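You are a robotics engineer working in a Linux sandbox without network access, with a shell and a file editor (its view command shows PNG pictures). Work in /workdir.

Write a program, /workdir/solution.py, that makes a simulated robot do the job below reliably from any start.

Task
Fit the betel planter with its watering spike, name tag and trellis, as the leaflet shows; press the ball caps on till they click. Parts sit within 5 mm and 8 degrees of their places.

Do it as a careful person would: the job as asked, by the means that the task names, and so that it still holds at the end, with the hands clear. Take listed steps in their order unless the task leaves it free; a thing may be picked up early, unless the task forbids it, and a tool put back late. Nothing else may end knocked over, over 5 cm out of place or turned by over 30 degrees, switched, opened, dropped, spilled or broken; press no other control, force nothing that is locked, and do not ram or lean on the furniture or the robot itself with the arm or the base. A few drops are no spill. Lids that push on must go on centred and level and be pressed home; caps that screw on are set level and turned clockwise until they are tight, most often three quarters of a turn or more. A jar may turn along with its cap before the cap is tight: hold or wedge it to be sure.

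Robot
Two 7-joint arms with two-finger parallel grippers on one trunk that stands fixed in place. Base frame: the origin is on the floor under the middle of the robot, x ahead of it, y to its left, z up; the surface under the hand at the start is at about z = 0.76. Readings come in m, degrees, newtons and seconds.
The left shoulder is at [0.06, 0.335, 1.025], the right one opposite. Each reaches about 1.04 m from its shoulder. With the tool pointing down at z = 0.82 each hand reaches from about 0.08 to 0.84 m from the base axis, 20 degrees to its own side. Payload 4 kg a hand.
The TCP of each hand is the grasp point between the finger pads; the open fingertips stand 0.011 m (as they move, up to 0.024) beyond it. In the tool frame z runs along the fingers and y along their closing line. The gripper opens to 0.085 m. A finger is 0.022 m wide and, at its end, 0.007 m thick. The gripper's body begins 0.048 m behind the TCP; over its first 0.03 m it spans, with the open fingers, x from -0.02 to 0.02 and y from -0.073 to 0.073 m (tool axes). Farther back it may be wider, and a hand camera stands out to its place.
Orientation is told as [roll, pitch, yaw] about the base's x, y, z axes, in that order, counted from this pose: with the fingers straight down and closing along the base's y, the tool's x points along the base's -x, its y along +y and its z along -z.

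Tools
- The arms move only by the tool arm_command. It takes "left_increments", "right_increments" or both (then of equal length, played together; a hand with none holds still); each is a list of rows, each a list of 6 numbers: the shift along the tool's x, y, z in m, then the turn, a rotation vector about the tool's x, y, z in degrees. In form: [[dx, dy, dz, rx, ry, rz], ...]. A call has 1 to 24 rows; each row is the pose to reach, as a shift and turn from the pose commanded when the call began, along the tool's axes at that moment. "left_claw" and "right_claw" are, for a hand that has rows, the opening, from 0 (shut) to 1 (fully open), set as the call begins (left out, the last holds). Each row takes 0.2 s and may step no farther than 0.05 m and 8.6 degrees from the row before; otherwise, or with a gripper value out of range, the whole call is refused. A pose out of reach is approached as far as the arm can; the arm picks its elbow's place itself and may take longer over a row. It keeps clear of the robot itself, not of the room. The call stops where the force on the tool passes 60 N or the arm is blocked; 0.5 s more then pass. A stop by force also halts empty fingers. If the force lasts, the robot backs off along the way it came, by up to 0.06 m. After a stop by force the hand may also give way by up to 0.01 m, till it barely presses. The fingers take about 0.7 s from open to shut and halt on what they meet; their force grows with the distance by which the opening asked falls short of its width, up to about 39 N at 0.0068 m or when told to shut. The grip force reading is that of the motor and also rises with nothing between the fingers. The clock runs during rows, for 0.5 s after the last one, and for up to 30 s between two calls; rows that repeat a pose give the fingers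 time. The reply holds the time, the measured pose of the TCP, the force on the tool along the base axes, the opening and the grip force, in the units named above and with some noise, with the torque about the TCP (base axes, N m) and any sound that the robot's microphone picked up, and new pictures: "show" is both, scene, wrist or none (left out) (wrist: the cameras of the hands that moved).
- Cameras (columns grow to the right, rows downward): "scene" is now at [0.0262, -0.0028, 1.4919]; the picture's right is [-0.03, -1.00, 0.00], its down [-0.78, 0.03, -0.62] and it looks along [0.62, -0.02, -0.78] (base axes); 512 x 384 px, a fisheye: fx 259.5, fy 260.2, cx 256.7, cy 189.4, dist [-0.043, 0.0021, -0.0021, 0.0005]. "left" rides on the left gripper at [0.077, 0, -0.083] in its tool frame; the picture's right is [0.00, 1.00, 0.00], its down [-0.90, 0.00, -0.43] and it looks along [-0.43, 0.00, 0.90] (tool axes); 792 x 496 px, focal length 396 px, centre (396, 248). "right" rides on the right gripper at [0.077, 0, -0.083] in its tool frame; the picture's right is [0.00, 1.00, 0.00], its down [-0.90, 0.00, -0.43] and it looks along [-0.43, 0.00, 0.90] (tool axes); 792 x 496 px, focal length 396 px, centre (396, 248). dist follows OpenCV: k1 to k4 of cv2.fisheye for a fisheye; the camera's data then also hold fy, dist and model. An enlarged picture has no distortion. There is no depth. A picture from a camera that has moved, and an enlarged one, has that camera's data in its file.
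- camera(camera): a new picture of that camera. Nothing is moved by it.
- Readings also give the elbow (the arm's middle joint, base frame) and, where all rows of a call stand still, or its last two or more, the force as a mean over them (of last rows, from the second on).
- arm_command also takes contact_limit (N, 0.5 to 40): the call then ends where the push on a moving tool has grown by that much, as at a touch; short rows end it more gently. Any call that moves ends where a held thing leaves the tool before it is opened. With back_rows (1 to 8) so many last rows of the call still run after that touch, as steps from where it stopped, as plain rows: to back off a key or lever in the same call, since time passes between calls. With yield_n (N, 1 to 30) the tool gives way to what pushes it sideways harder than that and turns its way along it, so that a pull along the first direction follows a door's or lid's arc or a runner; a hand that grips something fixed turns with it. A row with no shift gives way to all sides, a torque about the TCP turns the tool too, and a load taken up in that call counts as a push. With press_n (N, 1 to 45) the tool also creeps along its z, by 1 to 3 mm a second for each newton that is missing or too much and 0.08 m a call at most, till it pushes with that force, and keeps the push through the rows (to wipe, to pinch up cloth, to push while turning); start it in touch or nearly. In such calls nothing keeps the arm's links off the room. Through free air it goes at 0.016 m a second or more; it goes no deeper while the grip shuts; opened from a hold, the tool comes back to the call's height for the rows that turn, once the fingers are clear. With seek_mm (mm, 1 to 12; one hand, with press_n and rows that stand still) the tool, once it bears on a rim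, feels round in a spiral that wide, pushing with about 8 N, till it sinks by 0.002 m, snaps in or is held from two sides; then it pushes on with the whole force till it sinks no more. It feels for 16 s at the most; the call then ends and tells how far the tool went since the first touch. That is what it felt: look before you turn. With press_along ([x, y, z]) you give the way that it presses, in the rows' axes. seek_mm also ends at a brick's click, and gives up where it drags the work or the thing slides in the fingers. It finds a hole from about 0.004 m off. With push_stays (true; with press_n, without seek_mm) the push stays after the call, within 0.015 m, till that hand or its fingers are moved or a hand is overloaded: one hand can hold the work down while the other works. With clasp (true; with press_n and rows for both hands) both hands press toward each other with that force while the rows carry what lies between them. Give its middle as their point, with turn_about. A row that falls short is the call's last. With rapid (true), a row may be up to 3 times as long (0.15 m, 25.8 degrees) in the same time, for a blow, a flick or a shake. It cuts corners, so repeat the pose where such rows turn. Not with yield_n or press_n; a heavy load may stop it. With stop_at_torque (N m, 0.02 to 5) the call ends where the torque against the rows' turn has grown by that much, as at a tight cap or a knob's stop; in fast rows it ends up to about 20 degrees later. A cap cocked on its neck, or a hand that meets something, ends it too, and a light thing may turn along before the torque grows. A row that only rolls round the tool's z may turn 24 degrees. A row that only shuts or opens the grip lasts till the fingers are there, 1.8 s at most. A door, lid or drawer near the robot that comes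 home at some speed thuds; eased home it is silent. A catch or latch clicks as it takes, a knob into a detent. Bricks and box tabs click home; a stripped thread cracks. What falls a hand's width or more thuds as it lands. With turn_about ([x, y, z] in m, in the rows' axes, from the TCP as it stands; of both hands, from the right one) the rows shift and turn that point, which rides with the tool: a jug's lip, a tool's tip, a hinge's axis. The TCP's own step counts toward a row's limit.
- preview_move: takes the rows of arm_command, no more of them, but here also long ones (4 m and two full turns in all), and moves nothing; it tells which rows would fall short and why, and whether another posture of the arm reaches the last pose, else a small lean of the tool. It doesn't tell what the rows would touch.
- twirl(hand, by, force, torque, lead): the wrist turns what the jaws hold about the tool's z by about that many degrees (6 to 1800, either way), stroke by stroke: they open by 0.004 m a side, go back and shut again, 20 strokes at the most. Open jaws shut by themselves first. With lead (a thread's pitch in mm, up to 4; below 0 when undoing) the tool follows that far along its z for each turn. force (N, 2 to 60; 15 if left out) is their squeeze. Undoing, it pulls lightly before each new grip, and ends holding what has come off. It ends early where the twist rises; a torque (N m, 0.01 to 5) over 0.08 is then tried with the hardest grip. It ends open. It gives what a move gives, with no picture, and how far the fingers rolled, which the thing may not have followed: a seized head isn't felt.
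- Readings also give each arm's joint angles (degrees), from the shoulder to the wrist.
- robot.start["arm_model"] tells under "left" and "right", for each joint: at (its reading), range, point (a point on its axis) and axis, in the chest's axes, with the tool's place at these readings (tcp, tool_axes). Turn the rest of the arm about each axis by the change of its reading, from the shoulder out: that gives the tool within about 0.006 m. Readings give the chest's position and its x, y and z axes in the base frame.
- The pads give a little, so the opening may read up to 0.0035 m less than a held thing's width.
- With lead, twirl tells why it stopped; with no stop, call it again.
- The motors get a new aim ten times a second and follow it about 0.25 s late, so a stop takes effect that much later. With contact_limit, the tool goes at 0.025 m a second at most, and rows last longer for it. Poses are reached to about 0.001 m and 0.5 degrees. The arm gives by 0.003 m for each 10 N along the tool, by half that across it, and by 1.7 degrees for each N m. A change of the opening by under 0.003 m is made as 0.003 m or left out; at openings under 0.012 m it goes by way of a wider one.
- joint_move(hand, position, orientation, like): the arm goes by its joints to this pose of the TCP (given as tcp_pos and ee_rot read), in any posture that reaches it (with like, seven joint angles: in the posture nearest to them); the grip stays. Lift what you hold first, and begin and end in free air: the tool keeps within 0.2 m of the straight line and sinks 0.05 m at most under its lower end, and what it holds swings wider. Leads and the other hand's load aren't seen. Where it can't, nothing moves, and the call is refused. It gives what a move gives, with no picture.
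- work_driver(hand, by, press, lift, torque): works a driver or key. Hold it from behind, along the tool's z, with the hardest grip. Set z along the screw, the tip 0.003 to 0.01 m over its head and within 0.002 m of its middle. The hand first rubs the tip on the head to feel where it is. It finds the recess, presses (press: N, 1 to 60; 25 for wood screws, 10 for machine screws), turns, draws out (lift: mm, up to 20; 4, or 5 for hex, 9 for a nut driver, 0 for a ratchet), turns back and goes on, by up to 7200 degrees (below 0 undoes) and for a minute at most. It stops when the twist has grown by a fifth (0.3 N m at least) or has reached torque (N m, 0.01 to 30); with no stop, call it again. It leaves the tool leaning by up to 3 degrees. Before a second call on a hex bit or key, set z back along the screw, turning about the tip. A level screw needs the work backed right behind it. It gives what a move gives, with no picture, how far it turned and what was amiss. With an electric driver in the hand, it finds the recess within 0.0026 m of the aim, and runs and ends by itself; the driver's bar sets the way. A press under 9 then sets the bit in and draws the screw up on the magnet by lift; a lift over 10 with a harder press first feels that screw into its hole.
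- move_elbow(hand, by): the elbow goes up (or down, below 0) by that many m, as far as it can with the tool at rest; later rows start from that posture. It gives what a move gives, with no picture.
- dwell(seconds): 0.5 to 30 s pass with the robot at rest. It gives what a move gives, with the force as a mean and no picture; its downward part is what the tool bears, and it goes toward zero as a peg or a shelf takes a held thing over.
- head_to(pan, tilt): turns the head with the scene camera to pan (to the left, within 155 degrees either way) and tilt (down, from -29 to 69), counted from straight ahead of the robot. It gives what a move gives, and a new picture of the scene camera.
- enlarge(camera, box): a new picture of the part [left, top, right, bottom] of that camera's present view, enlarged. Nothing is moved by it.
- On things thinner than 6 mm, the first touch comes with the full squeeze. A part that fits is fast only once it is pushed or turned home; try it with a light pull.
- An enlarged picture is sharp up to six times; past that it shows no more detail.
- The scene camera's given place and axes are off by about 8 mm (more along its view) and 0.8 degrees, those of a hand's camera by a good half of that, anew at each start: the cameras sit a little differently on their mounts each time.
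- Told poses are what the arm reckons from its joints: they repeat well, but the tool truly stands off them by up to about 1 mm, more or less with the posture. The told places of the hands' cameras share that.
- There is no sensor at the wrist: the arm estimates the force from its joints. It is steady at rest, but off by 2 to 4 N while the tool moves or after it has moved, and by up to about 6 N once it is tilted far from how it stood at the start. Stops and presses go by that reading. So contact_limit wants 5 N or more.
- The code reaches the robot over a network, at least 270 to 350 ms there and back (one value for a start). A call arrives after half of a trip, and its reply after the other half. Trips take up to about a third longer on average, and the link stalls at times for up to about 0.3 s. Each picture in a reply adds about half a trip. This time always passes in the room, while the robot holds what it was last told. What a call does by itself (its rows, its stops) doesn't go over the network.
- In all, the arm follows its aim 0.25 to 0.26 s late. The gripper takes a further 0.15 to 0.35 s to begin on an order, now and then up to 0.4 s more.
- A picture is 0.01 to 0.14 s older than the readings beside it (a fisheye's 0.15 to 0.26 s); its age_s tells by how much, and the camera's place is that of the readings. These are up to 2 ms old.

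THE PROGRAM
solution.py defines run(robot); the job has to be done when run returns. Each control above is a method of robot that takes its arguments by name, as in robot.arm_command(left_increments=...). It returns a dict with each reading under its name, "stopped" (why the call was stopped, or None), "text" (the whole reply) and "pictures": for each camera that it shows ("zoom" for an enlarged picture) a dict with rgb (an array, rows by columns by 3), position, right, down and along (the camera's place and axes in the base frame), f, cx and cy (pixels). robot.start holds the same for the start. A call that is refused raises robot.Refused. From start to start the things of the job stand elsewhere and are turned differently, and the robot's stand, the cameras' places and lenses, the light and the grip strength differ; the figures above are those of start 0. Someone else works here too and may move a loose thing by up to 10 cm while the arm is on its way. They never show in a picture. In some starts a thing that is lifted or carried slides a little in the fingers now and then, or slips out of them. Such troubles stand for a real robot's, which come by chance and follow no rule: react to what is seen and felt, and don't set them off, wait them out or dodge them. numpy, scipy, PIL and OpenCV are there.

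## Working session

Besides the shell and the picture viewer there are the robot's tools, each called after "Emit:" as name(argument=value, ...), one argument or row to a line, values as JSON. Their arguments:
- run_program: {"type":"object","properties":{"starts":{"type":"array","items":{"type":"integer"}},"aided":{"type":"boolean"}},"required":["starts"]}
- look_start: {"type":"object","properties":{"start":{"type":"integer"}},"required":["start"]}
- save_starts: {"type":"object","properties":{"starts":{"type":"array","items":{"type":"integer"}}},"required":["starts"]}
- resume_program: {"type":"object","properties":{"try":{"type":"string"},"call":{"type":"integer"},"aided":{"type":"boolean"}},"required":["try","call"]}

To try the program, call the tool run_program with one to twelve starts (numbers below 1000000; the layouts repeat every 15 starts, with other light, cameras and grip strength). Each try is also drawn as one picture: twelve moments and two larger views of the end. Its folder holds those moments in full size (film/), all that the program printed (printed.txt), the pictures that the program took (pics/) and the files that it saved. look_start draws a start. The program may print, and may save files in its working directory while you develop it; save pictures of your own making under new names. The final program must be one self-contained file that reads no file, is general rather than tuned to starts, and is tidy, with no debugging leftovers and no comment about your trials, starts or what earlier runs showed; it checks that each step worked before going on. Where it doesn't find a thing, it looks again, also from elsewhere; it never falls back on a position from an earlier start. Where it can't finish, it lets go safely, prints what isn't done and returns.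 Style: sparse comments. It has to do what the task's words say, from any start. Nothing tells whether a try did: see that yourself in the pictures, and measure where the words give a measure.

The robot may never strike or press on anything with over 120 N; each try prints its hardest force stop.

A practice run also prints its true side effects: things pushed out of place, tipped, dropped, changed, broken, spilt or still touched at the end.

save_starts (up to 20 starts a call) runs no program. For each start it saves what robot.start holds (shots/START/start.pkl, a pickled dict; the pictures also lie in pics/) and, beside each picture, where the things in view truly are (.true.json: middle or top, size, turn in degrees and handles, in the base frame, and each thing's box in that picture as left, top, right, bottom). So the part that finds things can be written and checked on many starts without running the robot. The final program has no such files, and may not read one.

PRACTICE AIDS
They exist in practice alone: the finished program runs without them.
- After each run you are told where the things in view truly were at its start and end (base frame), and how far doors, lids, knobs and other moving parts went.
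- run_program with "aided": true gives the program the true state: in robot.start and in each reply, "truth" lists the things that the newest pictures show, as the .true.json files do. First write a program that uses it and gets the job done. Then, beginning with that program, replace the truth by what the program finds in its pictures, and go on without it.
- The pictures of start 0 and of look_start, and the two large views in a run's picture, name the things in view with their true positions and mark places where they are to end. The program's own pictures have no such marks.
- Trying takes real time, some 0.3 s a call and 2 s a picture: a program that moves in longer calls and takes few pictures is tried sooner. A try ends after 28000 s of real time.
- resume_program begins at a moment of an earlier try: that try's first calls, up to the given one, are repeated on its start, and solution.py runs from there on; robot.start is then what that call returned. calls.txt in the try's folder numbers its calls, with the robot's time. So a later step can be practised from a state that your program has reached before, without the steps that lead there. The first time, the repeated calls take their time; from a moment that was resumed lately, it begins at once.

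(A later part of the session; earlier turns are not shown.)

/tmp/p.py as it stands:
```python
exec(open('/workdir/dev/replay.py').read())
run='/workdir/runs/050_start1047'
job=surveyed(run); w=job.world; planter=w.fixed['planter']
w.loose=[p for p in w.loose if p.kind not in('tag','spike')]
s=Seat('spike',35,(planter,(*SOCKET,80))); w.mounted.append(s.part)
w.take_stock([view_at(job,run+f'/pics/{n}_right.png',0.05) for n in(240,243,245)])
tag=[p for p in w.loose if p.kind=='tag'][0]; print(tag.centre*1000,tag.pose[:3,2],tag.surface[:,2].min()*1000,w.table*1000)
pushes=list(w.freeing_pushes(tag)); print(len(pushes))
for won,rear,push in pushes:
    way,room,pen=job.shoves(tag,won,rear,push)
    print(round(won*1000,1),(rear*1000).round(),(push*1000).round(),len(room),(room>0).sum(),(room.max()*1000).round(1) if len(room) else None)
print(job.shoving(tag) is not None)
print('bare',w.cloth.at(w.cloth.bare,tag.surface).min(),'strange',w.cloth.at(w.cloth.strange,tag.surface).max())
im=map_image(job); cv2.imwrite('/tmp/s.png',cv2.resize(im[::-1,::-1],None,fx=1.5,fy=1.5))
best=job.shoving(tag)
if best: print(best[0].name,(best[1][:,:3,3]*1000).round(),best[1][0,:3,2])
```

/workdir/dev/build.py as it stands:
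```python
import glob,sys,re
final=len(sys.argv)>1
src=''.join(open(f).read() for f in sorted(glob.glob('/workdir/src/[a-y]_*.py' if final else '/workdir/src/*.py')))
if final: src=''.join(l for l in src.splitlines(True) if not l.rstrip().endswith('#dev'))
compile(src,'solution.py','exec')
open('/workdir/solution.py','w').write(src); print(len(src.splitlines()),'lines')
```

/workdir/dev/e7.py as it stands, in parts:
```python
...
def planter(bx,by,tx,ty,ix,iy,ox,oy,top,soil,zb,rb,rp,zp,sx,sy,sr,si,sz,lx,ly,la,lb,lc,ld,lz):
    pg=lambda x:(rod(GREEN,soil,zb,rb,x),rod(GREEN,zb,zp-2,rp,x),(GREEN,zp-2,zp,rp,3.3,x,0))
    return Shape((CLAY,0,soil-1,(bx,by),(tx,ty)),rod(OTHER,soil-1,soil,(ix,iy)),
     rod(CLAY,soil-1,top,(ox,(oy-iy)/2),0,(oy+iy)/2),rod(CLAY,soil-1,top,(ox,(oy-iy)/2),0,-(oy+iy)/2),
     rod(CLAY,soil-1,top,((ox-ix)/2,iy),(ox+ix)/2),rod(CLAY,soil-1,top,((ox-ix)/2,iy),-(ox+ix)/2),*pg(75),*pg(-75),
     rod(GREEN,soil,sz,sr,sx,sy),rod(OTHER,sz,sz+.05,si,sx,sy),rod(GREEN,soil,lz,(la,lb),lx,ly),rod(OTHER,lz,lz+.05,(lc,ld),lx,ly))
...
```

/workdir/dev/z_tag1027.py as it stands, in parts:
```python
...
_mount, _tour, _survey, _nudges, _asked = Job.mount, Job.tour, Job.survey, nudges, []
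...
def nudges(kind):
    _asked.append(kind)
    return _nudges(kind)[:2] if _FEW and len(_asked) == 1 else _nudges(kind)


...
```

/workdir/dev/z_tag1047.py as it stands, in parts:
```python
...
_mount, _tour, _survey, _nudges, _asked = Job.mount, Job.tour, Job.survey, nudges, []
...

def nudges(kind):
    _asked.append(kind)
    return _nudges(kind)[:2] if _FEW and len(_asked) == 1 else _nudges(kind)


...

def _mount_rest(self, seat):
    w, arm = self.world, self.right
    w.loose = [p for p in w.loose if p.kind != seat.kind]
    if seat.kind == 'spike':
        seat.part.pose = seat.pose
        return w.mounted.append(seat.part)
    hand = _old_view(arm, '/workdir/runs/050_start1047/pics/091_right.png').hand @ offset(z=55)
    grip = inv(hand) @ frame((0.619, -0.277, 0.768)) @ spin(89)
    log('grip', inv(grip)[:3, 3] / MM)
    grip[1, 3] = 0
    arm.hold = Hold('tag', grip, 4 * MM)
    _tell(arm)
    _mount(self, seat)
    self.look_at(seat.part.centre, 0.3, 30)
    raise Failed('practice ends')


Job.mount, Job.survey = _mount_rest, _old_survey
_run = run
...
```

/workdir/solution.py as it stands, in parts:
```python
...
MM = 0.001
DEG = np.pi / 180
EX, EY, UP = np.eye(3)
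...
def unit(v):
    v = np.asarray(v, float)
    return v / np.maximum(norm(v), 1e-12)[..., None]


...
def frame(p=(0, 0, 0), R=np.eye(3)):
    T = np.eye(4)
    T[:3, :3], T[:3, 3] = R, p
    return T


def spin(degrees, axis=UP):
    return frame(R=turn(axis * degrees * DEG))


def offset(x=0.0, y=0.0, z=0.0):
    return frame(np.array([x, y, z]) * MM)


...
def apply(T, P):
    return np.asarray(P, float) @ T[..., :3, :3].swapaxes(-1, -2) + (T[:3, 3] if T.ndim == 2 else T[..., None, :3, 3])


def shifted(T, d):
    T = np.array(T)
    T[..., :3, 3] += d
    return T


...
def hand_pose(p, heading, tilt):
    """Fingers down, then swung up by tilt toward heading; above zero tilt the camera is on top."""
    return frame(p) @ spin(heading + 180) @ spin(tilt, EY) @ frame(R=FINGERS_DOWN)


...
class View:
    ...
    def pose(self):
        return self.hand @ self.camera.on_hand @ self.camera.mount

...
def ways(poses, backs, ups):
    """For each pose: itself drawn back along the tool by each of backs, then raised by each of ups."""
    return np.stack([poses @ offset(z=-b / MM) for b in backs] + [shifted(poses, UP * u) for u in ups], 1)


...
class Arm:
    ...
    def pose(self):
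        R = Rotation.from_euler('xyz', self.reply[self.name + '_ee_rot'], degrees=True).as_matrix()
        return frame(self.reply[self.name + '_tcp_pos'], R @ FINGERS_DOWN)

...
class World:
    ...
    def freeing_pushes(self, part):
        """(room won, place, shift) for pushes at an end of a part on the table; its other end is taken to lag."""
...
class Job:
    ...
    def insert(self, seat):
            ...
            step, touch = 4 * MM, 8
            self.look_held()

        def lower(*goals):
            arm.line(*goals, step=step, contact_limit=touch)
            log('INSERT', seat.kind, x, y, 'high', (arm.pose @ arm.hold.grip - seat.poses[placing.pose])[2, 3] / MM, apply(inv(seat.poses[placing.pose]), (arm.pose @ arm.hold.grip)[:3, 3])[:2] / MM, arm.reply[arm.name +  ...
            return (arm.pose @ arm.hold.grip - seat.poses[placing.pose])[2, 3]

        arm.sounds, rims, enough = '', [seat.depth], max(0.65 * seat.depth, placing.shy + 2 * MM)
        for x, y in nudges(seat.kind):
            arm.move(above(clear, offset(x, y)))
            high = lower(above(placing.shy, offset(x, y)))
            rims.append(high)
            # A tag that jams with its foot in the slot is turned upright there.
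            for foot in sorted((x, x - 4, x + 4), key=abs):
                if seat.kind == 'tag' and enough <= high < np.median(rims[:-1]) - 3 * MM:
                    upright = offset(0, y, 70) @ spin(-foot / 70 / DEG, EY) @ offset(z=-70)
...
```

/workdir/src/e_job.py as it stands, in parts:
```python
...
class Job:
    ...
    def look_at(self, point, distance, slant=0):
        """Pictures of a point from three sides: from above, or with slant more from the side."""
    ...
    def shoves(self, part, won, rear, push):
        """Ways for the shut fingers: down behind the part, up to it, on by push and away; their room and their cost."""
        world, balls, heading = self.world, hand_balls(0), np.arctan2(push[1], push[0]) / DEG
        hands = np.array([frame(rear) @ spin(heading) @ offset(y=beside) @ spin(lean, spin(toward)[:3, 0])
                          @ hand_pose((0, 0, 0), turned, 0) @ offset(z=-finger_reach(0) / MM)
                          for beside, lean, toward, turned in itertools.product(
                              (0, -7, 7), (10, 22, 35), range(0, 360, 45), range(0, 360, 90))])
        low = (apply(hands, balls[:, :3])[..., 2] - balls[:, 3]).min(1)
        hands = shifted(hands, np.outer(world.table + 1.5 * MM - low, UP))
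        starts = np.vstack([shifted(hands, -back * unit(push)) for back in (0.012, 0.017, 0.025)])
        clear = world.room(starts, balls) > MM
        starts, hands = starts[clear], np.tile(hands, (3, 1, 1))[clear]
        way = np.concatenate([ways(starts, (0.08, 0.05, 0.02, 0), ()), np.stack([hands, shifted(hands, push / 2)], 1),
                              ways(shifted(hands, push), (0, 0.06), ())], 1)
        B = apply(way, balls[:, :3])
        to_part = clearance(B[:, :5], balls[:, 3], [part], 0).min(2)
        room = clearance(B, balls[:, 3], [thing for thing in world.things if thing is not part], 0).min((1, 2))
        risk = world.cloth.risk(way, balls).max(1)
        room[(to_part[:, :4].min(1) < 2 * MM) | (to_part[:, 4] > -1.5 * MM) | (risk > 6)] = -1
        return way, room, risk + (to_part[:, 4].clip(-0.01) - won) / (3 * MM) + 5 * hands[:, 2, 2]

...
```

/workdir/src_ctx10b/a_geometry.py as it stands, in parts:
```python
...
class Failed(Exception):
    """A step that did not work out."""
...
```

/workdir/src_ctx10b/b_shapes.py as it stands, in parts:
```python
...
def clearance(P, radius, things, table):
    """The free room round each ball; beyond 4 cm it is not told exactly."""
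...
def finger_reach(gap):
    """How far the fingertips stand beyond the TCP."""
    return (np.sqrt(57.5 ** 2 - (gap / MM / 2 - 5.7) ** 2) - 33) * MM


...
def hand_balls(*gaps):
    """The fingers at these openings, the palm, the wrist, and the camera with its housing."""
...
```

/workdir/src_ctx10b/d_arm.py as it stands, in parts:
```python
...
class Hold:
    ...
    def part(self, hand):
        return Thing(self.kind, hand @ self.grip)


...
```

```bash
cd /workdir && cp final050_backup.txt solution.py; cut -c1-220 runs/055_start1027/log.txt | tail -50
```

```text
[  0     0s] calibration [-0.1   3.33 -2.24  7.83 -0.86 -1.47  4.2   3.71 -0.66 -2.22  1.87  0.54  2.8 ] 0.3 33
[  0     0s] find planter 0.75 [600.7  55.6 817.4] t0
[  0     0s] find rack 0.70 [ 556.1 -253.   782.6] t0
[  0     0s] find rung 0.89 [ 546.2 -252.4  782.1] t0 0.87 [ 486.2 -249.   782. ] t0
[  0     0s] find long cane 0.83 [653.5 394.8 839.5] t0 0.76 [663.  479.5 839.7] t0
[  0     0s] find short cane 0.88 [564.1 404.9 812.2] t0 0.86 [573.4 489.4 812.7] t0
[  0     0s] find tag 0.82 [ 617.6 -315.8  808.2] t0
[  0     0s] find spike 0.93 [ 660.7 -208.7  802.2] t0
[  0     0s] find cap 0.86 [439.3 441.5 770.8] t80 0.85 [552.5 358.8 779.6] t96
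[  0     0s] leaflet [0.82 0.02 0.76] [ 0.87 -0.03 -0.5 ]
[  0     0s] dishes [0.87 0.46 0.76] 0.136 [ 0.81 -0.53  0.76] 0.084
[  1   228s] place [ 0.13  0.11 -0.98] shy -1.0
[  1   228s] sights [-23.  26.  -0.] [-37. -79.   0.]
[  1   228s] travel right 25 1 1 [ 4.  0.  0.  2.  1. -2. -5.] [ 28.  40. -26.  71.  20.  62. -14.]
[  5   232s] measure planter 0.83 [ 0.21 -0.5   0.67] [ 0.01 -0.05 -0.06]
[  8   238s] stopped stopped in row 8 (right hand): the force on the tool changed [ 0.22 -0.   30.07] [0.1, -1.7, 0.3]
[  8   238s] INSERT tag 0 0.0 high 46.87 [-0.01  0.05] [0.1, -1.7, 0.3]
[ 11   242s] stopped stopped in row 8 (right hand): the force on the tool changed [-0.35  0.52 30.18] [0.1, -1.2, -0.2]
[ 11   242s] INSERT tag 0 -0.5 high 46.84 [-0.23 -1.21] [0.1, -1.2, -0.2]
[ 14   247s] stopped stopped in row 8 (right hand): the force on the tool changed [ 0.09 -0.42 30.39] [-0.2, -1.6, -0.8]
[ 14   247s] INSERT tag 0 0.5 high 47.01 [0.21 0.8 ] [-0.2, -1.6, -0.8]
[ 17   251s] stopped stopped in row 7 (right hand): the force on the tool changed [-0.32 -0.55 30.34] [-0.1, -1.2, -0.6]
[ 17   251s] INSERT tag 1 0.0 high 47.01 [1.6  0.11] [-0.1, -1.2, -0.6]
[ 20   256s] stopped stopped in row 7 (right hand): the force on the tool changed [ 0.48  0.64 30.24] [0.2, -0.6, 0.6]
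[ 20   256s] INSERT tag 0 -1.0 high 46.94 [-0.93 -1.43] [0.2, -0.6, 0.6]
[ 23   260s] stopped stopped in row 8 (right hand): the force on the tool changed [ 0.06  0.45 30.66] [-0.8, -0.4, 0.4]
[ 23   260s] INSERT tag 0 1.0 high 47.21 [0.11 1.07] [-0.8, -0.4, 0.4]
[ 26   265s] stopped stopped in row 7 (right hand): the force on the tool changed [-0.7  -0.62 30.27] [-0.9, -1.1, 1.0]
[ 26   265s] INSERT tag 1 -0.5 high 47.01 [ 1.93 -0.57] [-0.9, -1.1, 1.0]
[ 29   269s] stopped stopped in row 8 (right hand): the force on the tool changed [ 0.25  0.03 30.34] [-0.8, -1.1, 0.5]
[ 29   269s] INSERT tag 1 0.5 high 47.01 [0.79 0.55] [-0.8, -1.1, 0.5]
[ 32   274s] stopped stopped in row 8 (right hand): the force on the tool changed [-0.2   0.07 30.04] [-0.5, 0.4, -0.7]
[ 32   274s] INSERT tag 0 -1.5 high 46.85 [-0.51 -1.31] [-0.5, 0.4, -0.7]
[ 35   279s] stopped stopped in row 7 (right hand): the force on the tool changed [ 0.34  0.13 30.35] [-0.5, 0.1, 0.2]
[ 35   279s] INSERT tag 0 1.5 high 47.01 [-0.34  1.54] [-0.5, 0.1, 0.2]
[ 38   283s] stopped stopped in row 8 (right hand): the force on the tool changed [-0.27 -0.2  30.44] [-1.1, -0.9, 0.7]
[ 38   283s] INSERT tag 1 -1.0 high 47.11 [ 1.33 -1.11] [-1.1, -0.9, 0.7]
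[ 41   288s] stopped stopped in row 8 (right hand): the force on the tool changed [ 0.82  0.21 30.3 ] [-0.4, 0.6, 0.5]
[ 41   288s] INSERT tag 1 1.0 high 46.91 [0.7  1.75] [-0.4, 0.6, 0.5]
[ 44   295s] stopped stopped in row 20 (right hand): the force on the tool change [-1.12 -0.95  9.74] [-0.9, -0.3, 0.6]
[ 44   295s] INSERT tag -8 0.0 high 26.3 [-6.07 -0.24] [-0.9, -0.3, 0.6]
[ 47   298s] sights [-23.  26.   0.] [ 23. -26.  -0.]
[ 47   298s] travel right 25 1 1 [ 4.  0.  1. -0.  0.  1. -4.] [ 29.  39. -24.  70.  18.  65. -12.]
[ 51   302s] SEATED tag 0.85 0.76 1.14
[ 52   305s] travel right 25 2 5 [  48.   -1.    8.   56.  -99. -143.   24.] [ 70.  39. -17. 124. -82. -77.  20.]
[ 58   318s] travel right 25 1 4 [-42. -26.   2.  -9. 118.  89. -58.] [ 29.  13. -14. 115.  35.  13. -38.]
[ 63   329s] travel right 25 1 3 [-80.  57. -65.  17. -23. -25. 104.] [-49.  69. -76. 132.   7. -13.  70.]
[ 67   338s] travel right 25 1 4 [ -9. -67.  63. -36.  -9.  91. -77.] [-58.   1. -13.  95.   1.  78. -10.]
```

```bash
cd /workdir && cp dev/z_tag1027.py src/zz_t.py && python dev/build.py; rm src/zz_t.py; python - <<'E'
s=open('solution.py').read()
s=s.replace("max(0.65 * seat.depth, placing.shy + 2 * MM)","max(0.3 * seat.depth, placing.shy + 2 * MM)")
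s=s.replace("return _nudges(kind)[:2] if _FEW and len(_asked) == 1 else _nudges(kind)","return [(0,0),(1,0),(-8,0),(-8,.5),(-8,-.5),(-8,1),(-8,-1)] if len(_asked)==1 else _nudges(kind)")
open('solution.py','w').write(s)
E
```

```text
1979 lines
```

Emit:
resume_program(
  try="041_start1027",
  call=82,
  aided=true,
)

```text
start 1027: the program ran to its end; ended at 315 s after 51 calls; force stops 0; side effects: none; picture: runs/056_start1027/film.png
truly, at the start (base frame, m): betel planter middle [0.6, 0.056, 0.854], turned -139.0 degrees; long cane middle [0.662, 0.479, 0.839], turned -96.0 degrees; rung middle [0.486, -0.249, 0.782], turned -93.0 degrees; short cane middle [0.573, 0.489, 0.812], turned -96.0 degrees; long cane middle [0.653, 0.395, 0.839], turned -96.0 degrees; rung middle [0.546, -0.252, 0.782], turned -93.0 degrees; short cane middle [0.563, 0.405, 0.812], turned -96.0 degrees; watering spike middle [0.661, -0.208, 0.802], turned -112.0 degrees; name tag middle [0.618, -0.316, 0.807], turned -93.0 degrees; ball cap middle [0.552, 0.359, 0.78], turned 39.0 degrees; ball cap middle [0.439, 0.441, 0.771], turned 66.0 degrees; cane board middle [0.593, 0.402, 0.775], turned -96.0 degrees; rung board middle [0.556, -0.252, 0.782], turned -93.0 degrees
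truly, at the end (base frame, m): betel planter middle [0.6, 0.056, 0.854], turned -139.0 degrees; long cane middle [0.662, 0.479, 0.839], turned -96.0 degrees; rung middle [0.486, -0.249, 0.782], turned -93.0 degrees; short cane middle [0.573, 0.489, 0.812], turned -96.0 degrees; long cane middle [0.653, 0.395, 0.839], turned -96.0 degrees; rung middle [0.546, -0.252, 0.782], turned -93.0 degrees; short cane middle [0.563, 0.405, 0.812], turned -96.0 degrees; watering spike middle [0.607, 0.103, 0.839], turned -67.0 degrees; name tag middle [0.552, 0.059, 0.839], turned -139.0 degrees; ball cap middle [0.552, 0.359, 0.78], turned 39.0 degrees; ball cap middle [0.439, 0.441, 0.771], turned 66.0 degrees
Not finished: practice ends. Not fitted: long cane, long cane, rung, short cane, short cane, rung, cap, cap.
```

```bash
cd /workdir && cp final050_backup.txt solution.py; cut -c1-200 runs/056_start1027/log.txt | tail -n +12 | grep -v travel
```

```text
[  1   224s] place [ 0.13  0.11 -0.98] shy -1.0
[  1   224s] sights [-23.  26.  -0.] [-37. -79.   0.]
[  5   228s] measure planter 0.83 [ 0.26 -0.47  0.56] [-0.01 -0.1  -0.1 ]
[  8   234s] stopped stopped in row 8 (right hand): the force on the tool changed [ 0.39  0.53 30.13] [-0.8, -0.8, 0.8]
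[  8   234s] INSERT tag 0 0 high 46.92 [-0.49 -0.25] [-0.8, -0.8, 0.8]
[ 11   238s] stopped stopped in row 7 (right hand): the force on the tool changed [-0.25 -0.22 30.42] [-1.2, -0.6, 0.4]
[ 11   238s] INSERT tag 1 0 high 47.02 [1.49 0.06] [-1.2, -0.6, 0.4]
[ 14   243s] stopped stopped in row 7 (right hand): the force on the tool changed [ 0.15  0.28 30.48] [-0.2, -0.7, 0.8]
[ 14   243s] INSERT tag -8 0 high 47.12 [-8.15 -0.05] [-0.2, -0.7, 0.8]
[ 17   248s] stopped stopped in row 8 (right hand): the force on the tool changed [ 0.23 -0.24 30.35] [0.1, -1.3, 0.5]
[ 17   248s] INSERT tag -8 0.5 high 47.24 [-8.78  0.89] [0.1, -1.3, 0.5]
[ 20   254s] stopped stopped in row 18 (right hand): the force on the tool change [-0.72  0.   13.21] [-1.0, -1.0, -0.1]
[ 20   254s] INSERT tag -8 -0.5 high 29.76 [-6.54 -1.08] [-1.0, -1.0, -0.1]
[ 21   260s] stopped stopped in row 22 (right hand): the force on the tool change [1.16 0.39 7.76] [-0.8, -0.5, -0.8]
[ 21   260s] INSERT tag -8 -0.5 high 13.2 [-6.37 -0.05] [-0.8, -0.5, -0.8]
[ 22   263s] stopped stopped in row 13 (right hand): the force on the tool change [-0.26 -0.12  7.53] [-1.1, -0.9, 0.3]
[ 22   263s] INSERT tag -8 -0.5 high 6.66 [-6.75 -0.44] [-1.1, -0.9, 0.3]
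[ 25   266s] sights [-23.  26.  -0.] [ 23. -26.   0.]
[ 29   270s] SEATED tag 0.87 0.45 0.83
```

```bash
cd /workdir && grep -n "def hand_balls" -A32 src/*.py | cut -c1-170; grep -n "def clearance" -A16 src/*.py | cut -c1-170; grep -n "'tag'" src/b_shapes.py; cat dev/replay.py | head -60
```

```text
src/b_shapes.py:248:def hand_balls(*gaps):
src/b_shapes.py-249-    """The fingers at these openings, the palm, the wrist, and the camera with its housing."""
src/b_shapes.py-250-    body = ([(0, y, -85, 24) for y in (-35, 35)] + [(0, 0, -100, 38), (0, 0, -125, 42)]
src/b_shapes.py-251-            + [(0, 0, -z, 50) for z in (165, 210, 255)] + [(-42, 0, -z, 28) for z in (92, 122)]
src/b_shapes.py-252-            + [(80, y, -85, 29) for y in (-8, 8)] + [(50, 0, -105, 22)] + [(56, y, -140, 35) for y in (-24, 24)])
src/b_shapes.py-253-    return np.vstack([*map(finger_balls, gaps), np.array(body) * MM])
src/b_shapes.py-254-
src/b_shapes.py-255-
src/b_shapes.py:219:def clearance(P, radius, things, table):
src/b_shapes.py-220-    """The free room round each ball; beyond 4 cm it is not told exactly."""
src/b_shapes.py-221-    room = P[..., 2] - table
src/b_shapes.py-222-    for thing in things:
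src/b_shapes.py-223-        near = norm(P - thing.centre) - radius < thing.shape.radius + 0.04
src/b_shapes.py-224-        if near.any():
src/b_shapes.py-225-            room[near] = np.minimum(room[near], thing.shape.distance(apply(inv(thing.pose), P[near])))
src/b_shapes.py-226-    return room - radius
src/b_shapes.py-227-
src/b_shapes.py-228-
src/b_shapes.py-229-def finger_reach(gap):
src/b_shapes.py-230-    """How far the fingertips stand beyond the TCP."""
src/b_shapes.py-231-    return (np.sqrt(57.5 ** 2 - (gap / MM / 2 - 5.7) ** 2) - 33) * MM
src/b_shapes.py-232-
src/b_shapes.py-233-
src/b_shapes.py-234-def finger_balls(gap):
src/b_shapes.py-235-    """Both fingers and their linkage as balls (x, y, z, radius) in the tool frame."""
122:PARTS = {'rung': 2, 'long cane': 2, 'short cane': 2, 'tag': 1, 'spike': 1, 'cap': 2}
145:    'tag': Shape((YELLOW, 0, 8, (1.5, 1.8), (6, 1.8)), rod(YELLOW, 8, 52, (6, 1.8)), rod(YELLOW, 52, 78, (22.8, 1.8))),
158:    'tag': (YELLOW, [(0, 0, range(0, 180, 12)), (90, 0, range(0, 360, 15)), (0, 68, range(0, 360, 15)),
# survey of a run of the final build, from its pictures alone
exec(open('/workdir/dev/offline.py').read().split("\nif __name__")[0])
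def pics_of(run):
    return sorted([p for p in glob.glob(run+'/pics/*.png') if 'scene' not in p],key=lambda p:int(os.path.basename(p).split('_')[0]))
def picture(path):
    j=json.load(open(path[:-3]+'json')); j['rgb']=np.array(Image.open(path).convert('RGB'))
    for k in ('position','right','down','along'): j[k]=np.array(j[k])
    return j
def view_at(job,path,gap=FULLY_OPEN):
    arm=job.left if 'left' in path else job.right; p=picture(path)
    return View(arm.camera,told_pose(p)@inv(arm.camera.on_hand),gap,p)
def surveyed(run,n=0):
    job=Job(Mock(0)); P=[p for p in pics_of(run) if not os.path.basename(p).startswith('000')]
    for a in job.arms: setq(a,np.radians([-58,1,-13,95,1,78,-10]))
    tours={a.name:[view_at(job,p) for p in P[:10] if a.name in p] for a in job.arms}
    job.tour=lambda arm:tours[arm.name]; job.survey(); job.views=tours['left']+tours['right']
    return job
def map_image(job):
    c=job.world.cloth; G=np.moveaxis(np.indices((400,900)),0,-1)*c.CELL+c.CORNER
    im=np.zeros((400,900,3),'u1'); im[c.bare>0]=(90,160,90); im[c.strange>-0.008]=(60,60,200); im[c.strange>0]=(40,40,250)
    im[clearance(np.dstack([G,np.full(G.shape[:2],0.764)]),0,job.world.solids,0)<0]=(200,200,200)
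    return im
def top_view(job,view,z=0.0):
    c=job.world.cloth; G=np.moveaxis(np.indices((400,900)),0,-1)*c.CELL+c.CORNER
    return cv2.remap(view.rgb[...,::-1],view.project(np.dstack([G,np.full(G.shape[:2],job.world.table+z)])).astype('f4'),None,cv2.INTER_LINEAR)
```

```bash
cd /workdir && cat dev/hemmed.py; cat dev/case1016.py; cat dev/build.py
```

```text
exec(open('/workdir/dev/thali.py').read().split("\ndef one(")[0])
CL={}
def one(run,kind,what,rng):
    d=next(x for x in loadall(run+'/drops.pkl')); d=dict(d,run=run,kind=kind)
    cloth,things=CL[run]
    d['before']=[(t.kind,t.pose) for t in things]+[(k,p) for k,p in d['before'] if k in('leaflet','clutter')]
    job,seat=scene(d,d['before']); w=job.world; w.cloth=cloth
    th=Thing('thali',frame((*true_of(run,'steel thali')['centre'][:2],0.76))); pl=w.fixed['planter']; ob=th if what=='thali' else pl
    for _ in range(300):
        if what=='thali': a=rng.uniform(170,250); base=th.pose[:3,3]
        else:
            k=rng.choice([0,90,180,270],p=[.15,.35,.15,.35]); a=np.arctan2(pl.pose[1,0],pl.pose[0,0])/DEG+k; base=pl.pose[:3,3]+spin(a)[:3,1]*rng.uniform(-1,1)*(.06 if k%180 else .03)
        out=spin(a)[:3,0]; yaw=a+90+rng.choice([0,180])+rng.normal(0,4); sh=SHAPES[kind]
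        R={'tag':resting_axes(90,0,yaw+90),'rung':resting_axes(0,0,yaw)}.get(kind,resting_axes(0,{'cap':96,'spike':73}.get(kind,90),yaw))
        for r in np.arange(0.06,0.25,0.001):
            p=Thing(kind,frame(base*(1,1,0)+UP*.76+out*r+UP*sh.height(R),R)@frame(-sh.centre))
            if clearance(p.surface,0,[ob],0).min()>0.0005: break
        if clearance(p.surface,0,w.things,0).min()>0: break
    else: return 'no pose'
    w.loose=[q for q in w.loose if q.kind!=kind]+[p]
    b=job.shoving(p)
    if not b:
        return f'NONE at {p.centre} out {a%360:.0f} pushes {len(list(w.freeing_pushes(p)))}'
    arm,way,q=b; B=hand_balls(0); push=(way[6]-way[4])[:3,3]
    return f"{arm.name[0]} c{job.cost:.1f} lean {np.arccos(-way[0,2,2])/DEG:.0f} true room {clearance(apply(way,B[:,:3]),B[:,3],[ob],0).min()/MM:.1f} push out {push@out/MM:.0f} len {norm(push)/MM:.0f} end {(unit(push)@p.pose[:3,2]):.1f}"
if __name__=='__main__':
    for run in sys.argv[1:]:
        CL[run]=cloth_of(run); rng=np.random.default_rng(int(run[-2:]))
        for kind,what in [(k,'planter') for k in PARTS]+[('short cane','thali'),('long cane','thali')]:
            t0=time.time(); r=one(run,kind,what,rng); print(run[-2:],kind.ljust(10),what[:2],r,f'{time.time()-t0:.0f}s',flush=True)
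exec(open('/workdir/dev/thali.py').read().split("\ndef one(")[0])
def case(run='/workdir/runs/037_start1016',first=-1):
    cloth,things=cloth_of(run)
    S=load_shots(run); last=[s for s in S if s['name']=='look'][first]
    job=Job(Mock(0)); w=job.world; w.table=0.76; w.cloth=cloth; w.keep_out={}
    for k,p in last['others']:
        t=Thing(k,p)
        if k in PARTS: w.loose.append(t)
        else: w.fixed[k]=t
    w.keep_out={'leaflet':Thing('leaflet',frame((.85,.18,.76))@spin(30,EY)),'clutter':Thing('clutter',frame((.97,0,.76)))}
    for a in job.arms: setq(a,np.radians([-58,1,-13,95,1,78,-10]))
    return job
if __name__=='__main__':
    job=case(); w=job.world
    p=next(t for t in w.loose if t.kind=='spike'); print(p.pose, p.centre, w.fixed['planter'].pose, w.fixed['rack'].pose)
    print('in planter frame',apply(inv(w.fixed['planter'].pose),apply(p.pose,[[0,0,0],[0,0,.068]]))/MM)
    print('in rack frame',apply(inv(w.fixed['rack'].pose),apply(p.pose,[[0,0,0],[0,0,.068]]))/MM)
    for t in w.things:
        if t is not p: print(t.kind, clearance(p.surface,0,[t],0).min()/MM)
    x,y=np.linalg.svd(np.cov(p.surface[:,:2].T))[2][0]
    for h in np.arctan2(y,x)/DEG+np.arange(0,360,90):
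        push=w.freeing_push(p,h); print(h,push)
        if push is not None:
            way,room,cost=job.shoves(p,h,push); print(np.sort(room)[::-1][:10]/MM)
import glob,sys,re
final=len(sys.argv)>1
src=''.join(open(f).read() for f in sorted(glob.glob('/workdir/src/[a-y]_*.py' if final else '/workdir/src/*.py')))
if final: src=''.join(l for l in src.splitlines(True) if not l.rstrip().endswith('#dev'))
compile(src,'solution.py','exec')
open('/workdir/solution.py','w').write(src); print(len(src.splitlines()),'lines')
```

```bash
cd /workdir && sed -n 229,247p src/b_shapes.py; python dev/build.py >/dev/null; cat > /tmp/p2.py <<'E'
exec(open('/tmp/p.py').read().split("pushes=list")[0])
import pickle
world=w; part=tag
print('walls',[(t.kind,round(clearance(tag.surface,0,[t],0).min()*1000,1)) for t in w.things if t is not tag and clearance(tag.surface,0,[t],0).min()<0.06])
print('planter',planter.pose[:3,3],planter.pose[:3,0])
for won,rear,push in w.freeing_pushes(tag):
    balls, heading = hand_balls(0), np.arctan2(push[1], push[0]) / DEG
    hands = np.array([frame(rear) @ spin(heading) @ offset(y=beside) @ spin(lean, spin(toward)[:3, 0])
                          @ hand_pose((0, 0, 0), turned, 0) @ offset(z=-finger_reach(0) / MM)
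                          for beside, lean, toward, turned in itertools.product(
                              (0, -7, 7), (10, 22, 35), range(0, 360, 45), range(0, 360, 90))])
    low = (apply(hands, balls[:, :3])[..., 2] - balls[:, 3]).min(1)
    hands = shifted(hands, np.outer(world.table + 1.5 * MM - low, UP))
    starts = np.vstack([shifted(hands, -back * unit(push)) for back in (0.012, 0.017, 0.025)])
    r0=world.room(starts, balls)
    clear = r0 > MM
    print((rear*1000).round(),(push*1000).round(),'start room max',r0.max()*1000,clear.sum())
    if not clear.any(): continue
    starts, hands = starts[clear], np.tile(hands, (3, 1, 1))[clear]
    way = np.concatenate([ways(starts, (0.08, 0.05, 0.02, 0), ()), np.stack([hands, shifted(hands, push / 2)], 1),
                          ways(shifted(hands, push), (0, 0.06), ())], 1)
    B = apply(way, balls[:, :3])
    to_part = clearance(B[:, :5], balls[:, 3], [part], 0).min(2)
    room = clearance(B, balls[:, 3], [thing for thing in world.things if thing is not part], 0).min((1, 2))
    risk = world.cloth.risk(way, balls).max(1)
    print(' approach ok',(to_part[:, :4].min(1) >= 2 * MM).sum(),'touch',np.sort(to_part[:,4])[:5]*1000,'risk ok',(risk<=6).sum(),'room',np.sort(room)[::-1][:5]*1000)
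E
time python /tmp/p2.py; cp final050_backup.txt solution.py
```

```text
def finger_reach(gap):
    """How far the fingertips stand beyond the TCP."""
    return (np.sqrt(57.5 ** 2 - (gap / MM / 2 - 5.7) ** 2) - 33) * MM


def finger_balls(gap):
    """Both fingers and their linkage as balls (x, y, z, radius) in the tool frame."""
    y, z, swing = gap / MM / 2, finger_reach(gap) / MM, 0.68 - 0.8 * gap / 0.085
    heel, knuckle = np.array([y + 25.5, z - 51]), np.array([30.6 + 31.7 * np.cos(swing), 31.7 * np.sin(swing) - 83.5])
    pivot, root = np.array([y + 7.5, z - 44.5]), np.array([13.2, -77.5])
    balls = [(x, y + 3.5, z - back, 3.5) for x in (-8, -2.7, 2.7, 8) for back in (3, 9, 15, 21, 27, 33)]
    balls += [(x, y + out, z - back, r) for x in (-6, 6)
              for out, back, r in ((8, 15.5, 5), (8, 22, 5), (10, 33, 7), (17, 43, 8))]
    balls += [(x, *(heel + (knuckle - heel) * s), 9) for x in (-6, 6) for s in (0, 0.33, 0.67, 1)]
    balls += [(x, *(pivot + (root - pivot) * s), 7) for x in (-12, 0, 12) for s in (0, 0.3, 0.6)]
    balls = np.array(balls) * MM
    return np.vstack([balls, balls * [1, -1, 1, 1]])


[720.68  -4.25 761.56] [-1.    0.05  0.  ] 759.7578319055583 760.5097848137406
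walls [('planter', np.float64(13.3)), ('leaflet', np.float64(42.8))]
planter [0.66 0.08 0.76] [ 0.95  0.31 -0.  ]
[754.  -1. 762.] [-12. -69.   0.] start room max 1.4999999999998934 120
 approach ok 114 touch [-1.35 -1.35 -1.35 -1.35 -1.35] risk ok 120 room [30.2  30.2  26.95 26.89 26.89]
[686.  20. 762.] [  7. -39.   0.] start room max -6.38657051148173 0
[686.  20. 762.] [ 12. -69.   0.] start room max -6.38657051148173 0
real	0m19.411s
user	0m20.176s
sys	0m1.554s
```

```bash
cd /workdir && sed -i 's/(to_part\[:, 4\] > -1.5 \* MM)/(to_part[:, 4] > -MM)/' src/e_job.py && grep -n "to_part\[:, 4\] >" src/e_job.py && python dev/build.py >/dev/null; head -5 dev/offline.py; time python /tmp/p.py; ls runs/*/drops.pkl | head -30
```

```text
554:        room[(to_part[:, :4].min(1) < 2 * MM) | (to_part[:, 4] > -MM) | (risk > 6)] = -1
import os,json,warnings; warnings.simplefilter('ignore')
exec(open('/workdir/dev/load.py').read())
class Mock:
    class Refused(Exception): pass
    def __init__(s,n): s.start=pickle.load(open(f'/workdir/shots/{n}/start.pkl','rb'))
[720.68  -4.25 761.56] [-1.    0.05  0.  ] 759.7578319055583 760.5097848137406
3
5.6 [754.  -1. 762.] [-12. -69.   0.] 120 100 30.2
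4.4 [686.  20. 762.] [  7. -39.   0.] 0 0 None
4.5 [686.  20. 762.] [ 12. -69.   0.] 0 0 None
True
bare 0.07347599 strange -0.07506358
right [[731. -13. 862.]
 [740.  -6. 835.]
 [749.   0. 807.]
 [755.   5. 788.]
 [753.  -7. 788.]
 [747. -42. 788.]
 [741. -76. 788.]
 [723. -89. 844.]] [ 0.31  0.21 -0.93]
runs/026_start60/drops.pkl
runs/026_start61/drops.pkl
runs/026_start62/drops.pkl
runs/026_start63/drops.pkl
runs/026_start64/drops.pkl
runs/026_start65/drops.pkl
runs/026_start66/drops.pkl
runs/026_start67/drops.pkl
runs/026_start68/drops.pkl
runs/026_start70/drops.pkl
runs/026_start71/drops.pkl
runs/026_start74/drops.pkl
real	0m20.326s
user	0m22.323s
sys	0m1.557s
```

```bash
cd /workdir && tail -5 runs/050_start1047/calls.txt | cut -c1-150; python - <<'E'
s=open('dev/z_tag1047.py').read()
a=s.index("def nudges"); b=s.index("Job.mount, Job.survey")
s=s[:a]+'''def _mount_rest(self, seat):
    w = self.world
    if seat.kind == 'spike':
        w.loose = [p for p in w.loose if p.kind != seat.kind]
        seat.part.pose = seat.pose
        return w.mounted.append(seat.part)
    _mount(self, seat)
    self.look_at(seat.part.centre, 0.3, 30)
    raise Failed('practice ends')


'''+s[b:]
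open('dev/z_flat1047.py','w').write(s)
E
cp dev/z_flat1047.py src/zz_t.py && python dev/build.py; rm src/zz_t.py; wc -l runs/050_start1047/calls.txt
```

```text
230 522.9 s joint_move
231 523.2 s camera
232 555.2 s joint_move
233 557.0 s joint_move
234 559.0 s joint_move
1969 lines
234 runs/050_start1047/calls.txt
```

Emit:
resume_program(
  try="050_start1047",
  call=234,
  aided=false,
)

```text
start 1047: the program ran to its end; ended at 1013 s after 159 calls; force stops 0; side effects: none; picture: runs/057_start1047/film.png
truly, at the start (base frame, m): betel planter middle [0.659, 0.08, 0.854], turned 18.0 degrees; long cane middle [0.628, 0.455, 0.839], turned -94.0 degrees; rung middle [0.485, -0.215, 0.782], turned -91.0 degrees; short cane middle [0.538, 0.461, 0.812], turned -94.0 degrees; long cane middle [0.622, 0.37, 0.839], turned -94.0 degrees; rung middle [0.545, -0.216, 0.782], turned -91.0 degrees; short cane middle [0.532, 0.376, 0.812], turned -94.0 degrees; watering spike middle [0.697, -0.295, 0.774], turned -69.0 degrees; name tag middle [0.619, -0.277, 0.807], turned -91.0 degrees; ball cap middle [0.577, 0.35, 0.78], turned -13.0 degrees; ball cap middle [0.658, 0.301, 0.78], turned -9.0 degrees; cane board middle [0.562, 0.374, 0.775], turned -94.0 degrees; rung board middle [0.555, -0.216, 0.782], turned -91.0 degrees
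truly, at the end (base frame, m): betel planter middle [0.659, 0.08, 0.854], turned 18.0 degrees; long cane middle [0.628, 0.455, 0.839], turned -94.0 degrees; rung middle [0.485, -0.215, 0.782], turned -91.0 degrees; short cane middle [0.538, 0.461, 0.812], turned -94.0 degrees; long cane middle [0.622, 0.37, 0.839], turned -94.0 degrees; rung middle [0.545, -0.216, 0.782], turned -91.0 degrees; short cane middle [0.532, 0.376, 0.812], turned -94.0 degrees; watering spike middle [0.634, 0.041, 0.839], turned 3.0 degrees; ball cap middle [0.577, 0.35, 0.78], turned -13.0 degrees; ball cap middle [0.658, 0.301, 0.78], turned -9.0 degrees
Not finished: practice ends. Not fitted: long cane, long cane, rung, short cane, short cane, rung, cap, cap.
```

```bash
cd /workdir; cp final050_backup.txt solution.py; ls src; cut -c1-170 runs/057_start1047/log.txt | tail -n +12 | grep -v -E "travel|sights" | head -70
```

```text
a_geometry.py
b_shapes.py
c_vision.py
d_arm.py
e_job.py
z_dev.py
[  0     0s] PLAN tag 5.18 right tilt 20.0 at [16.  0. 93.] tool [-0.   -0.34 -0.94]
[  7   600s] before taking 0.06 [ 2.82 -1.12  0.29] 0.11
[  7   600s] FAILED the tag is not where it was
[ 17   618s] find tag 0.77 [720.4  -4.4 762.2] t90
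[ 17   618s] BEST right -6.18 [ 0.1   0.56 -0.82]
[ 17   618s] SHOVE tag [ 0.72 -0.    0.76] [0.75 0.   0.79] [ 0.73 -0.08  0.79] [ 0.1   0.56 -0.82]
[ 39   705s] SEATED tag 0.12 -1.51 1.06
[ 47   725s] find tag 0.87 [703.3 -36.1 762.7] t90
[ 47   725s] PLAN tag 15.74 right tilt -70.0 at [ 0. 26. 13.] tool [ 0.21 -0.27 -0.94]
[ 51   766s] before taking 0.81 [-0.3   1.25 -1.09] 90.0
[ 53   768s] before taking 0.84 [-0.06  0.68 -0.21] 90.0
[ 55   773s] gap 12.1 12.0
[ 56   775s] LAY DOWN [ 0.64 -0.45  0.79] [-1.  0.  0.]
[ 72   809s] find tag 0.90 [ 610.5 -449.1  761.9] t90
[ 72   809s] PLAN tag 16.28 right tilt 50.0 at [ -0. -23.  74.] tool [ 0.64  0.   -0.77]
[ 79   849s] before taking 0.84 [-0.37 -0.63  1.15] 90.0
[ 81   851s] before taking 0.91 [-0.29 -0.73  1.05] 90.0
[ 83   857s] gap 46.1 46.0
[ 84   859s] place [ 0.77 -0.01 -0.64] shy -1.0
[ 90   871s] measure rack 0.87 [-0.3   0.21 -0.48] [-0.26 -0.08 -0.21]
[ 93   878s] stopped stopped in row 13 (right hand): the force on the tool change [ 0.57  0.45 23.54] [1.5, 2.3, 0.2]
[ 93   878s] INSERT tag 0 0.0 high 30.14 [-0.65  1.21] [1.5, 2.3, 0.2]
[ 96   883s] stopped stopped in row 9 (right hand): the force on the tool changed [ 0.47 -0.16 26.91] [0.2, 1.5, 3.4]
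[ 96   883s] INSERT tag 0 -0.5 high 30.17 [ 0.48 -0.68] [0.2, 1.5, 3.4]
[100   892s] INSERT tag 0 0.5 high 0.13 [-0.    0.23] [0.9, 0.9, 2.7]
[112   915s] find tag 0.83 [ 618.6 -275.7  806.7] t0
[112   915s] PLAN tag 5.08 right tilt 20.0 at [16.  0. 93.] tool [ 0.01  0.34 -0.94]
[117   933s] before taking 0.84 [ 0.18 -0.3   0.63] 0.0
[119   935s] before taking 0.87 [ 0.27 -0.28  0.6 ] 0.0
[121   940s] gap 4.1 4.0
[122   943s] place [ 0.32  0.11 -0.94] shy 26.0
[127   954s] measure planter 0.78 [-0.56  0.64  0.33] [ 0.03  0.25 -0.09]
[130   960s] stopped stopped in row 13 (right hand): the force on the tool change [-0.12  0.09 14.53] [2.3, 0.1, 2.2]
[130   960s] INSERT tag 0 0.0 high 40.5 [0.08 0.19] [2.3, 0.1, 2.2]
[133   966s] INSERT tag 0 -0.5 high 25.5 [ 0.15 -1.06] [2.7, -1.4, 0.8]
[141   976s] SEATED tag 0.86 -0.31 1.44
```

```bash
cd /workdir && cat dev/endtag.py | head -30; ls runs/057_start1047/pics | tail -5; python dev/endtag.py runs/057_start1047 0.659 0.08 18
```

```text
# usage: run planter_x planter_y yaw : crops round the tag's seat in every picture that shows it well, with the seated tag's corners marked
import sys,glob,json,numpy as np,cv2
run,x,y,yaw=sys.argv[1],*map(float,sys.argv[2:5]); a=np.radians(yaw); R=np.array([[np.cos(a),-np.sin(a),0],[np.sin(a),np.cos(a),0],[0,0,1]])
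o=np.array([x,y,.76])+R@[.034,-.034,.040]
C=o+np.array([(-22.8,0,78),(22.8,0,78),(22.8,0,52),(-22.8,0,52),(0,0,40.5)])*.001@R.T
out=[]
for f in sorted(glob.glob(run+'/pics/*t.json')):
    j=json.load(open(f)); A=np.array([j['right'],j['down'],j['along']]); c=(C-j['position'])@A.T
    if c[:,2].min()<.05: continue
    p=c[:,:2]/c[:,2:]*j['f']+[j['cx'],j['cy']]
    if p.min()<20 or p[:,0].max()>770 or p[:,1].max()>470: continue
    r=.055/c[:,2].mean()*j['f']; m=p.mean(0); s=110/r
    im=cv2.warpAffine(cv2.imread(f[:-4]+'png'),np.array([[s,0,110-s*m[0]],[0,s,110-s*m[1]]]),(220,220),flags=cv2.INTER_CUBIC)
    for q in (p-m)*s+110: cv2.circle(im,tuple(int(v) for v in q),2,(255,0,255),-1)
    cv2.putText(im,f.split('/')[-1][:-5],(3,12),0,.4,(255,255,255),1); out.append((abs(np.dot(R[:,1],(C.mean(0)-j['position'])))/c[:,2].mean()**2,int(f.split('/')[-1][:3]),im))
late=[v for v in out if v[1]>110]
pick=sorted(sorted(late[:-3],key=lambda v:-v[0])[:3],key=lambda v:v[1])+late[-3:]
cv2.imwrite(sys.argv[5] if len(sys.argv)>5 else '/tmp/s.png',np.hstack([v[2] for v in pick]))
435_right.png
440_right.json
440_right.png
444_right.json
444_right.png
```

View /tmp/s.png

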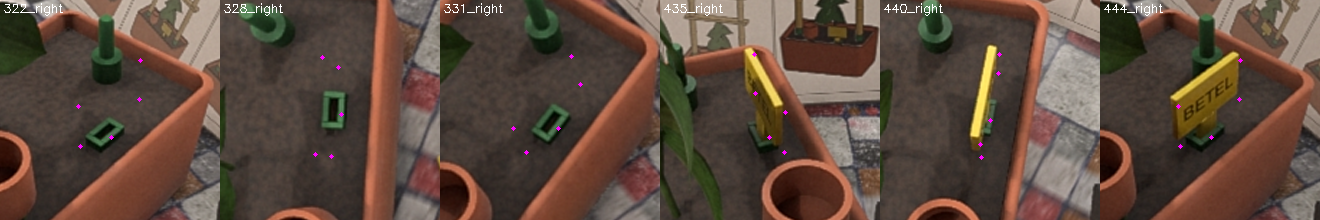

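```bash
cd /workdir && python dev/build.py final && cp -r src src_ctx11a && cp solution.py final11a_backup.txt && grep -nE "[^.]log\(|shot\(|self\.cost|#dev|open\(" solution.py; awk 'length>125' solution.py | wc -l; python -m pyflakes solution.py 2>&1 | head; python - <<'E'
import ast,builtins,symtable
src=open('/workdir/solution.py').read()
t=symtable.symtable(src,'s','exec'); top={s.get_name() for s in t.get_symbols() if s.is_assigned() or s.is_imported() or s.is_namespace()}
def walk(t):
    for s in t.get_symbols():
        if s.is_global() and s.is_referenced() and s.get_name() not in top and not hasattr(builtins,s.get_name()): print('undefined',s.get_name(),t.get_name())
    for c in t.get_children(): walk(c)
walk(t)
import re
for n in top:
    if len(re.findall(r'\b'+n+r'\b',src))<2: print('unused',n)
for n in set(re.findall(r'def (\w+)',src)):
    if len(re.findall(r'\b'+n+r'\b',src))<2: print('unused def',n)
E
grep -n "#" solution.py | cut -c1-160; sed -n 1,30p solution.py
```

```text
1829 lines
0
python3.13: No module named pyflakes
32:# ---------------------------------------------------------------- geometry
98:# ---------------------------------------------------------------- the things
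250:# Per kind: its main colour, and the ways it can rest as (roll, tilt, the yaws to try).
353:# ---------------------------------------------------------------- vision
355:# Per colour: hue, its tolerance, and the saturations between which it becomes certain.
400:        # In bright light the warm colours lose their red first.
712:# ---------------------------------------------------------------- the arms
715:BRUSH = -2 * MM  # room that is accepted as a last resort
975:# ---------------------------------------------------------------- the table
1166:# ---------------------------------------------------------------- the job
1168:# Per kind, the ways to grip it: the place between the pads (closing along its y), the width in mm, and a cost.
1178:# More ways, good only for getting a part out of an awkward place.
1188:# How far in mm the fingertips reach past that place, how far it lies off the pads' middle, and a cost.
1192:EASY = 11  # a plan that costs more is cramped or has gone wrong before
1202:        # The pads have to reach past a round part's axis, at a pinch only with one corner.
1213:        # Its slot is narrow, and it shows only its edge in the hand: it may have tipped between the pads unseen.
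1226:    # ------------------------------------------------------------ looking
1344:        # A cap lies in the fingers' shadow: its outline cannot tell a slide.
1386:    # ------------------------------------------------------------ taking
1453:        # For a flat tag the fingertips go right down to the ground.
1458:        # Too wide a gap means that something else was caught along with the part.
1464:        # The jaws centre the part along their closing line.
1547:        # The slanted fingers meet the rim with their side edges, 7 mm ahead of their tips' middle.
1575:        # A fallen tag offers only its edges; back in its holder it can be taken by its faces.
1593:    # ------------------------------------------------------------ placing
1621:            # A tag that is held by its faces is set down on its foot, leaning so that it tips over into the layby.
1666:        # A hard touch would turn the tag between the pads.
1682:            # A tag that jams with its foot in the slot is turned upright there.
1699:        # Seen edge on, a fallen tag looks much like one that stands.
1710:        # A tilted hand sets the lower edge of its fingertips on the cap's axis, so that the cap stays level.
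1746:    # ------------------------------------------------------------ the whole
"""Fits the betel planter with its spike, tag and trellis, guided by the two hand cameras."""
import collections
import contextlib
import functools
import itertools

import cv2
import numpy as np
from scipy.optimize import least_squares
from scipy.signal import fftconvolve
from scipy.sparse.csgraph import dijkstra
from scipy.spatial.transform import Rotation

MM = 0.001
DEG = np.pi / 180
EX, EY, UP = np.eye(3)
FINGERS_DOWN = np.diag([-1.0, 1.0, -1.0])


class Failed(Exception):
    """A step that did not work out."""


class Lost(Failed):
    """A part that is nowhere to be seen or cannot be got at."""


class NoWay(Failed):
    """A place that the arm cannot get to."""
```

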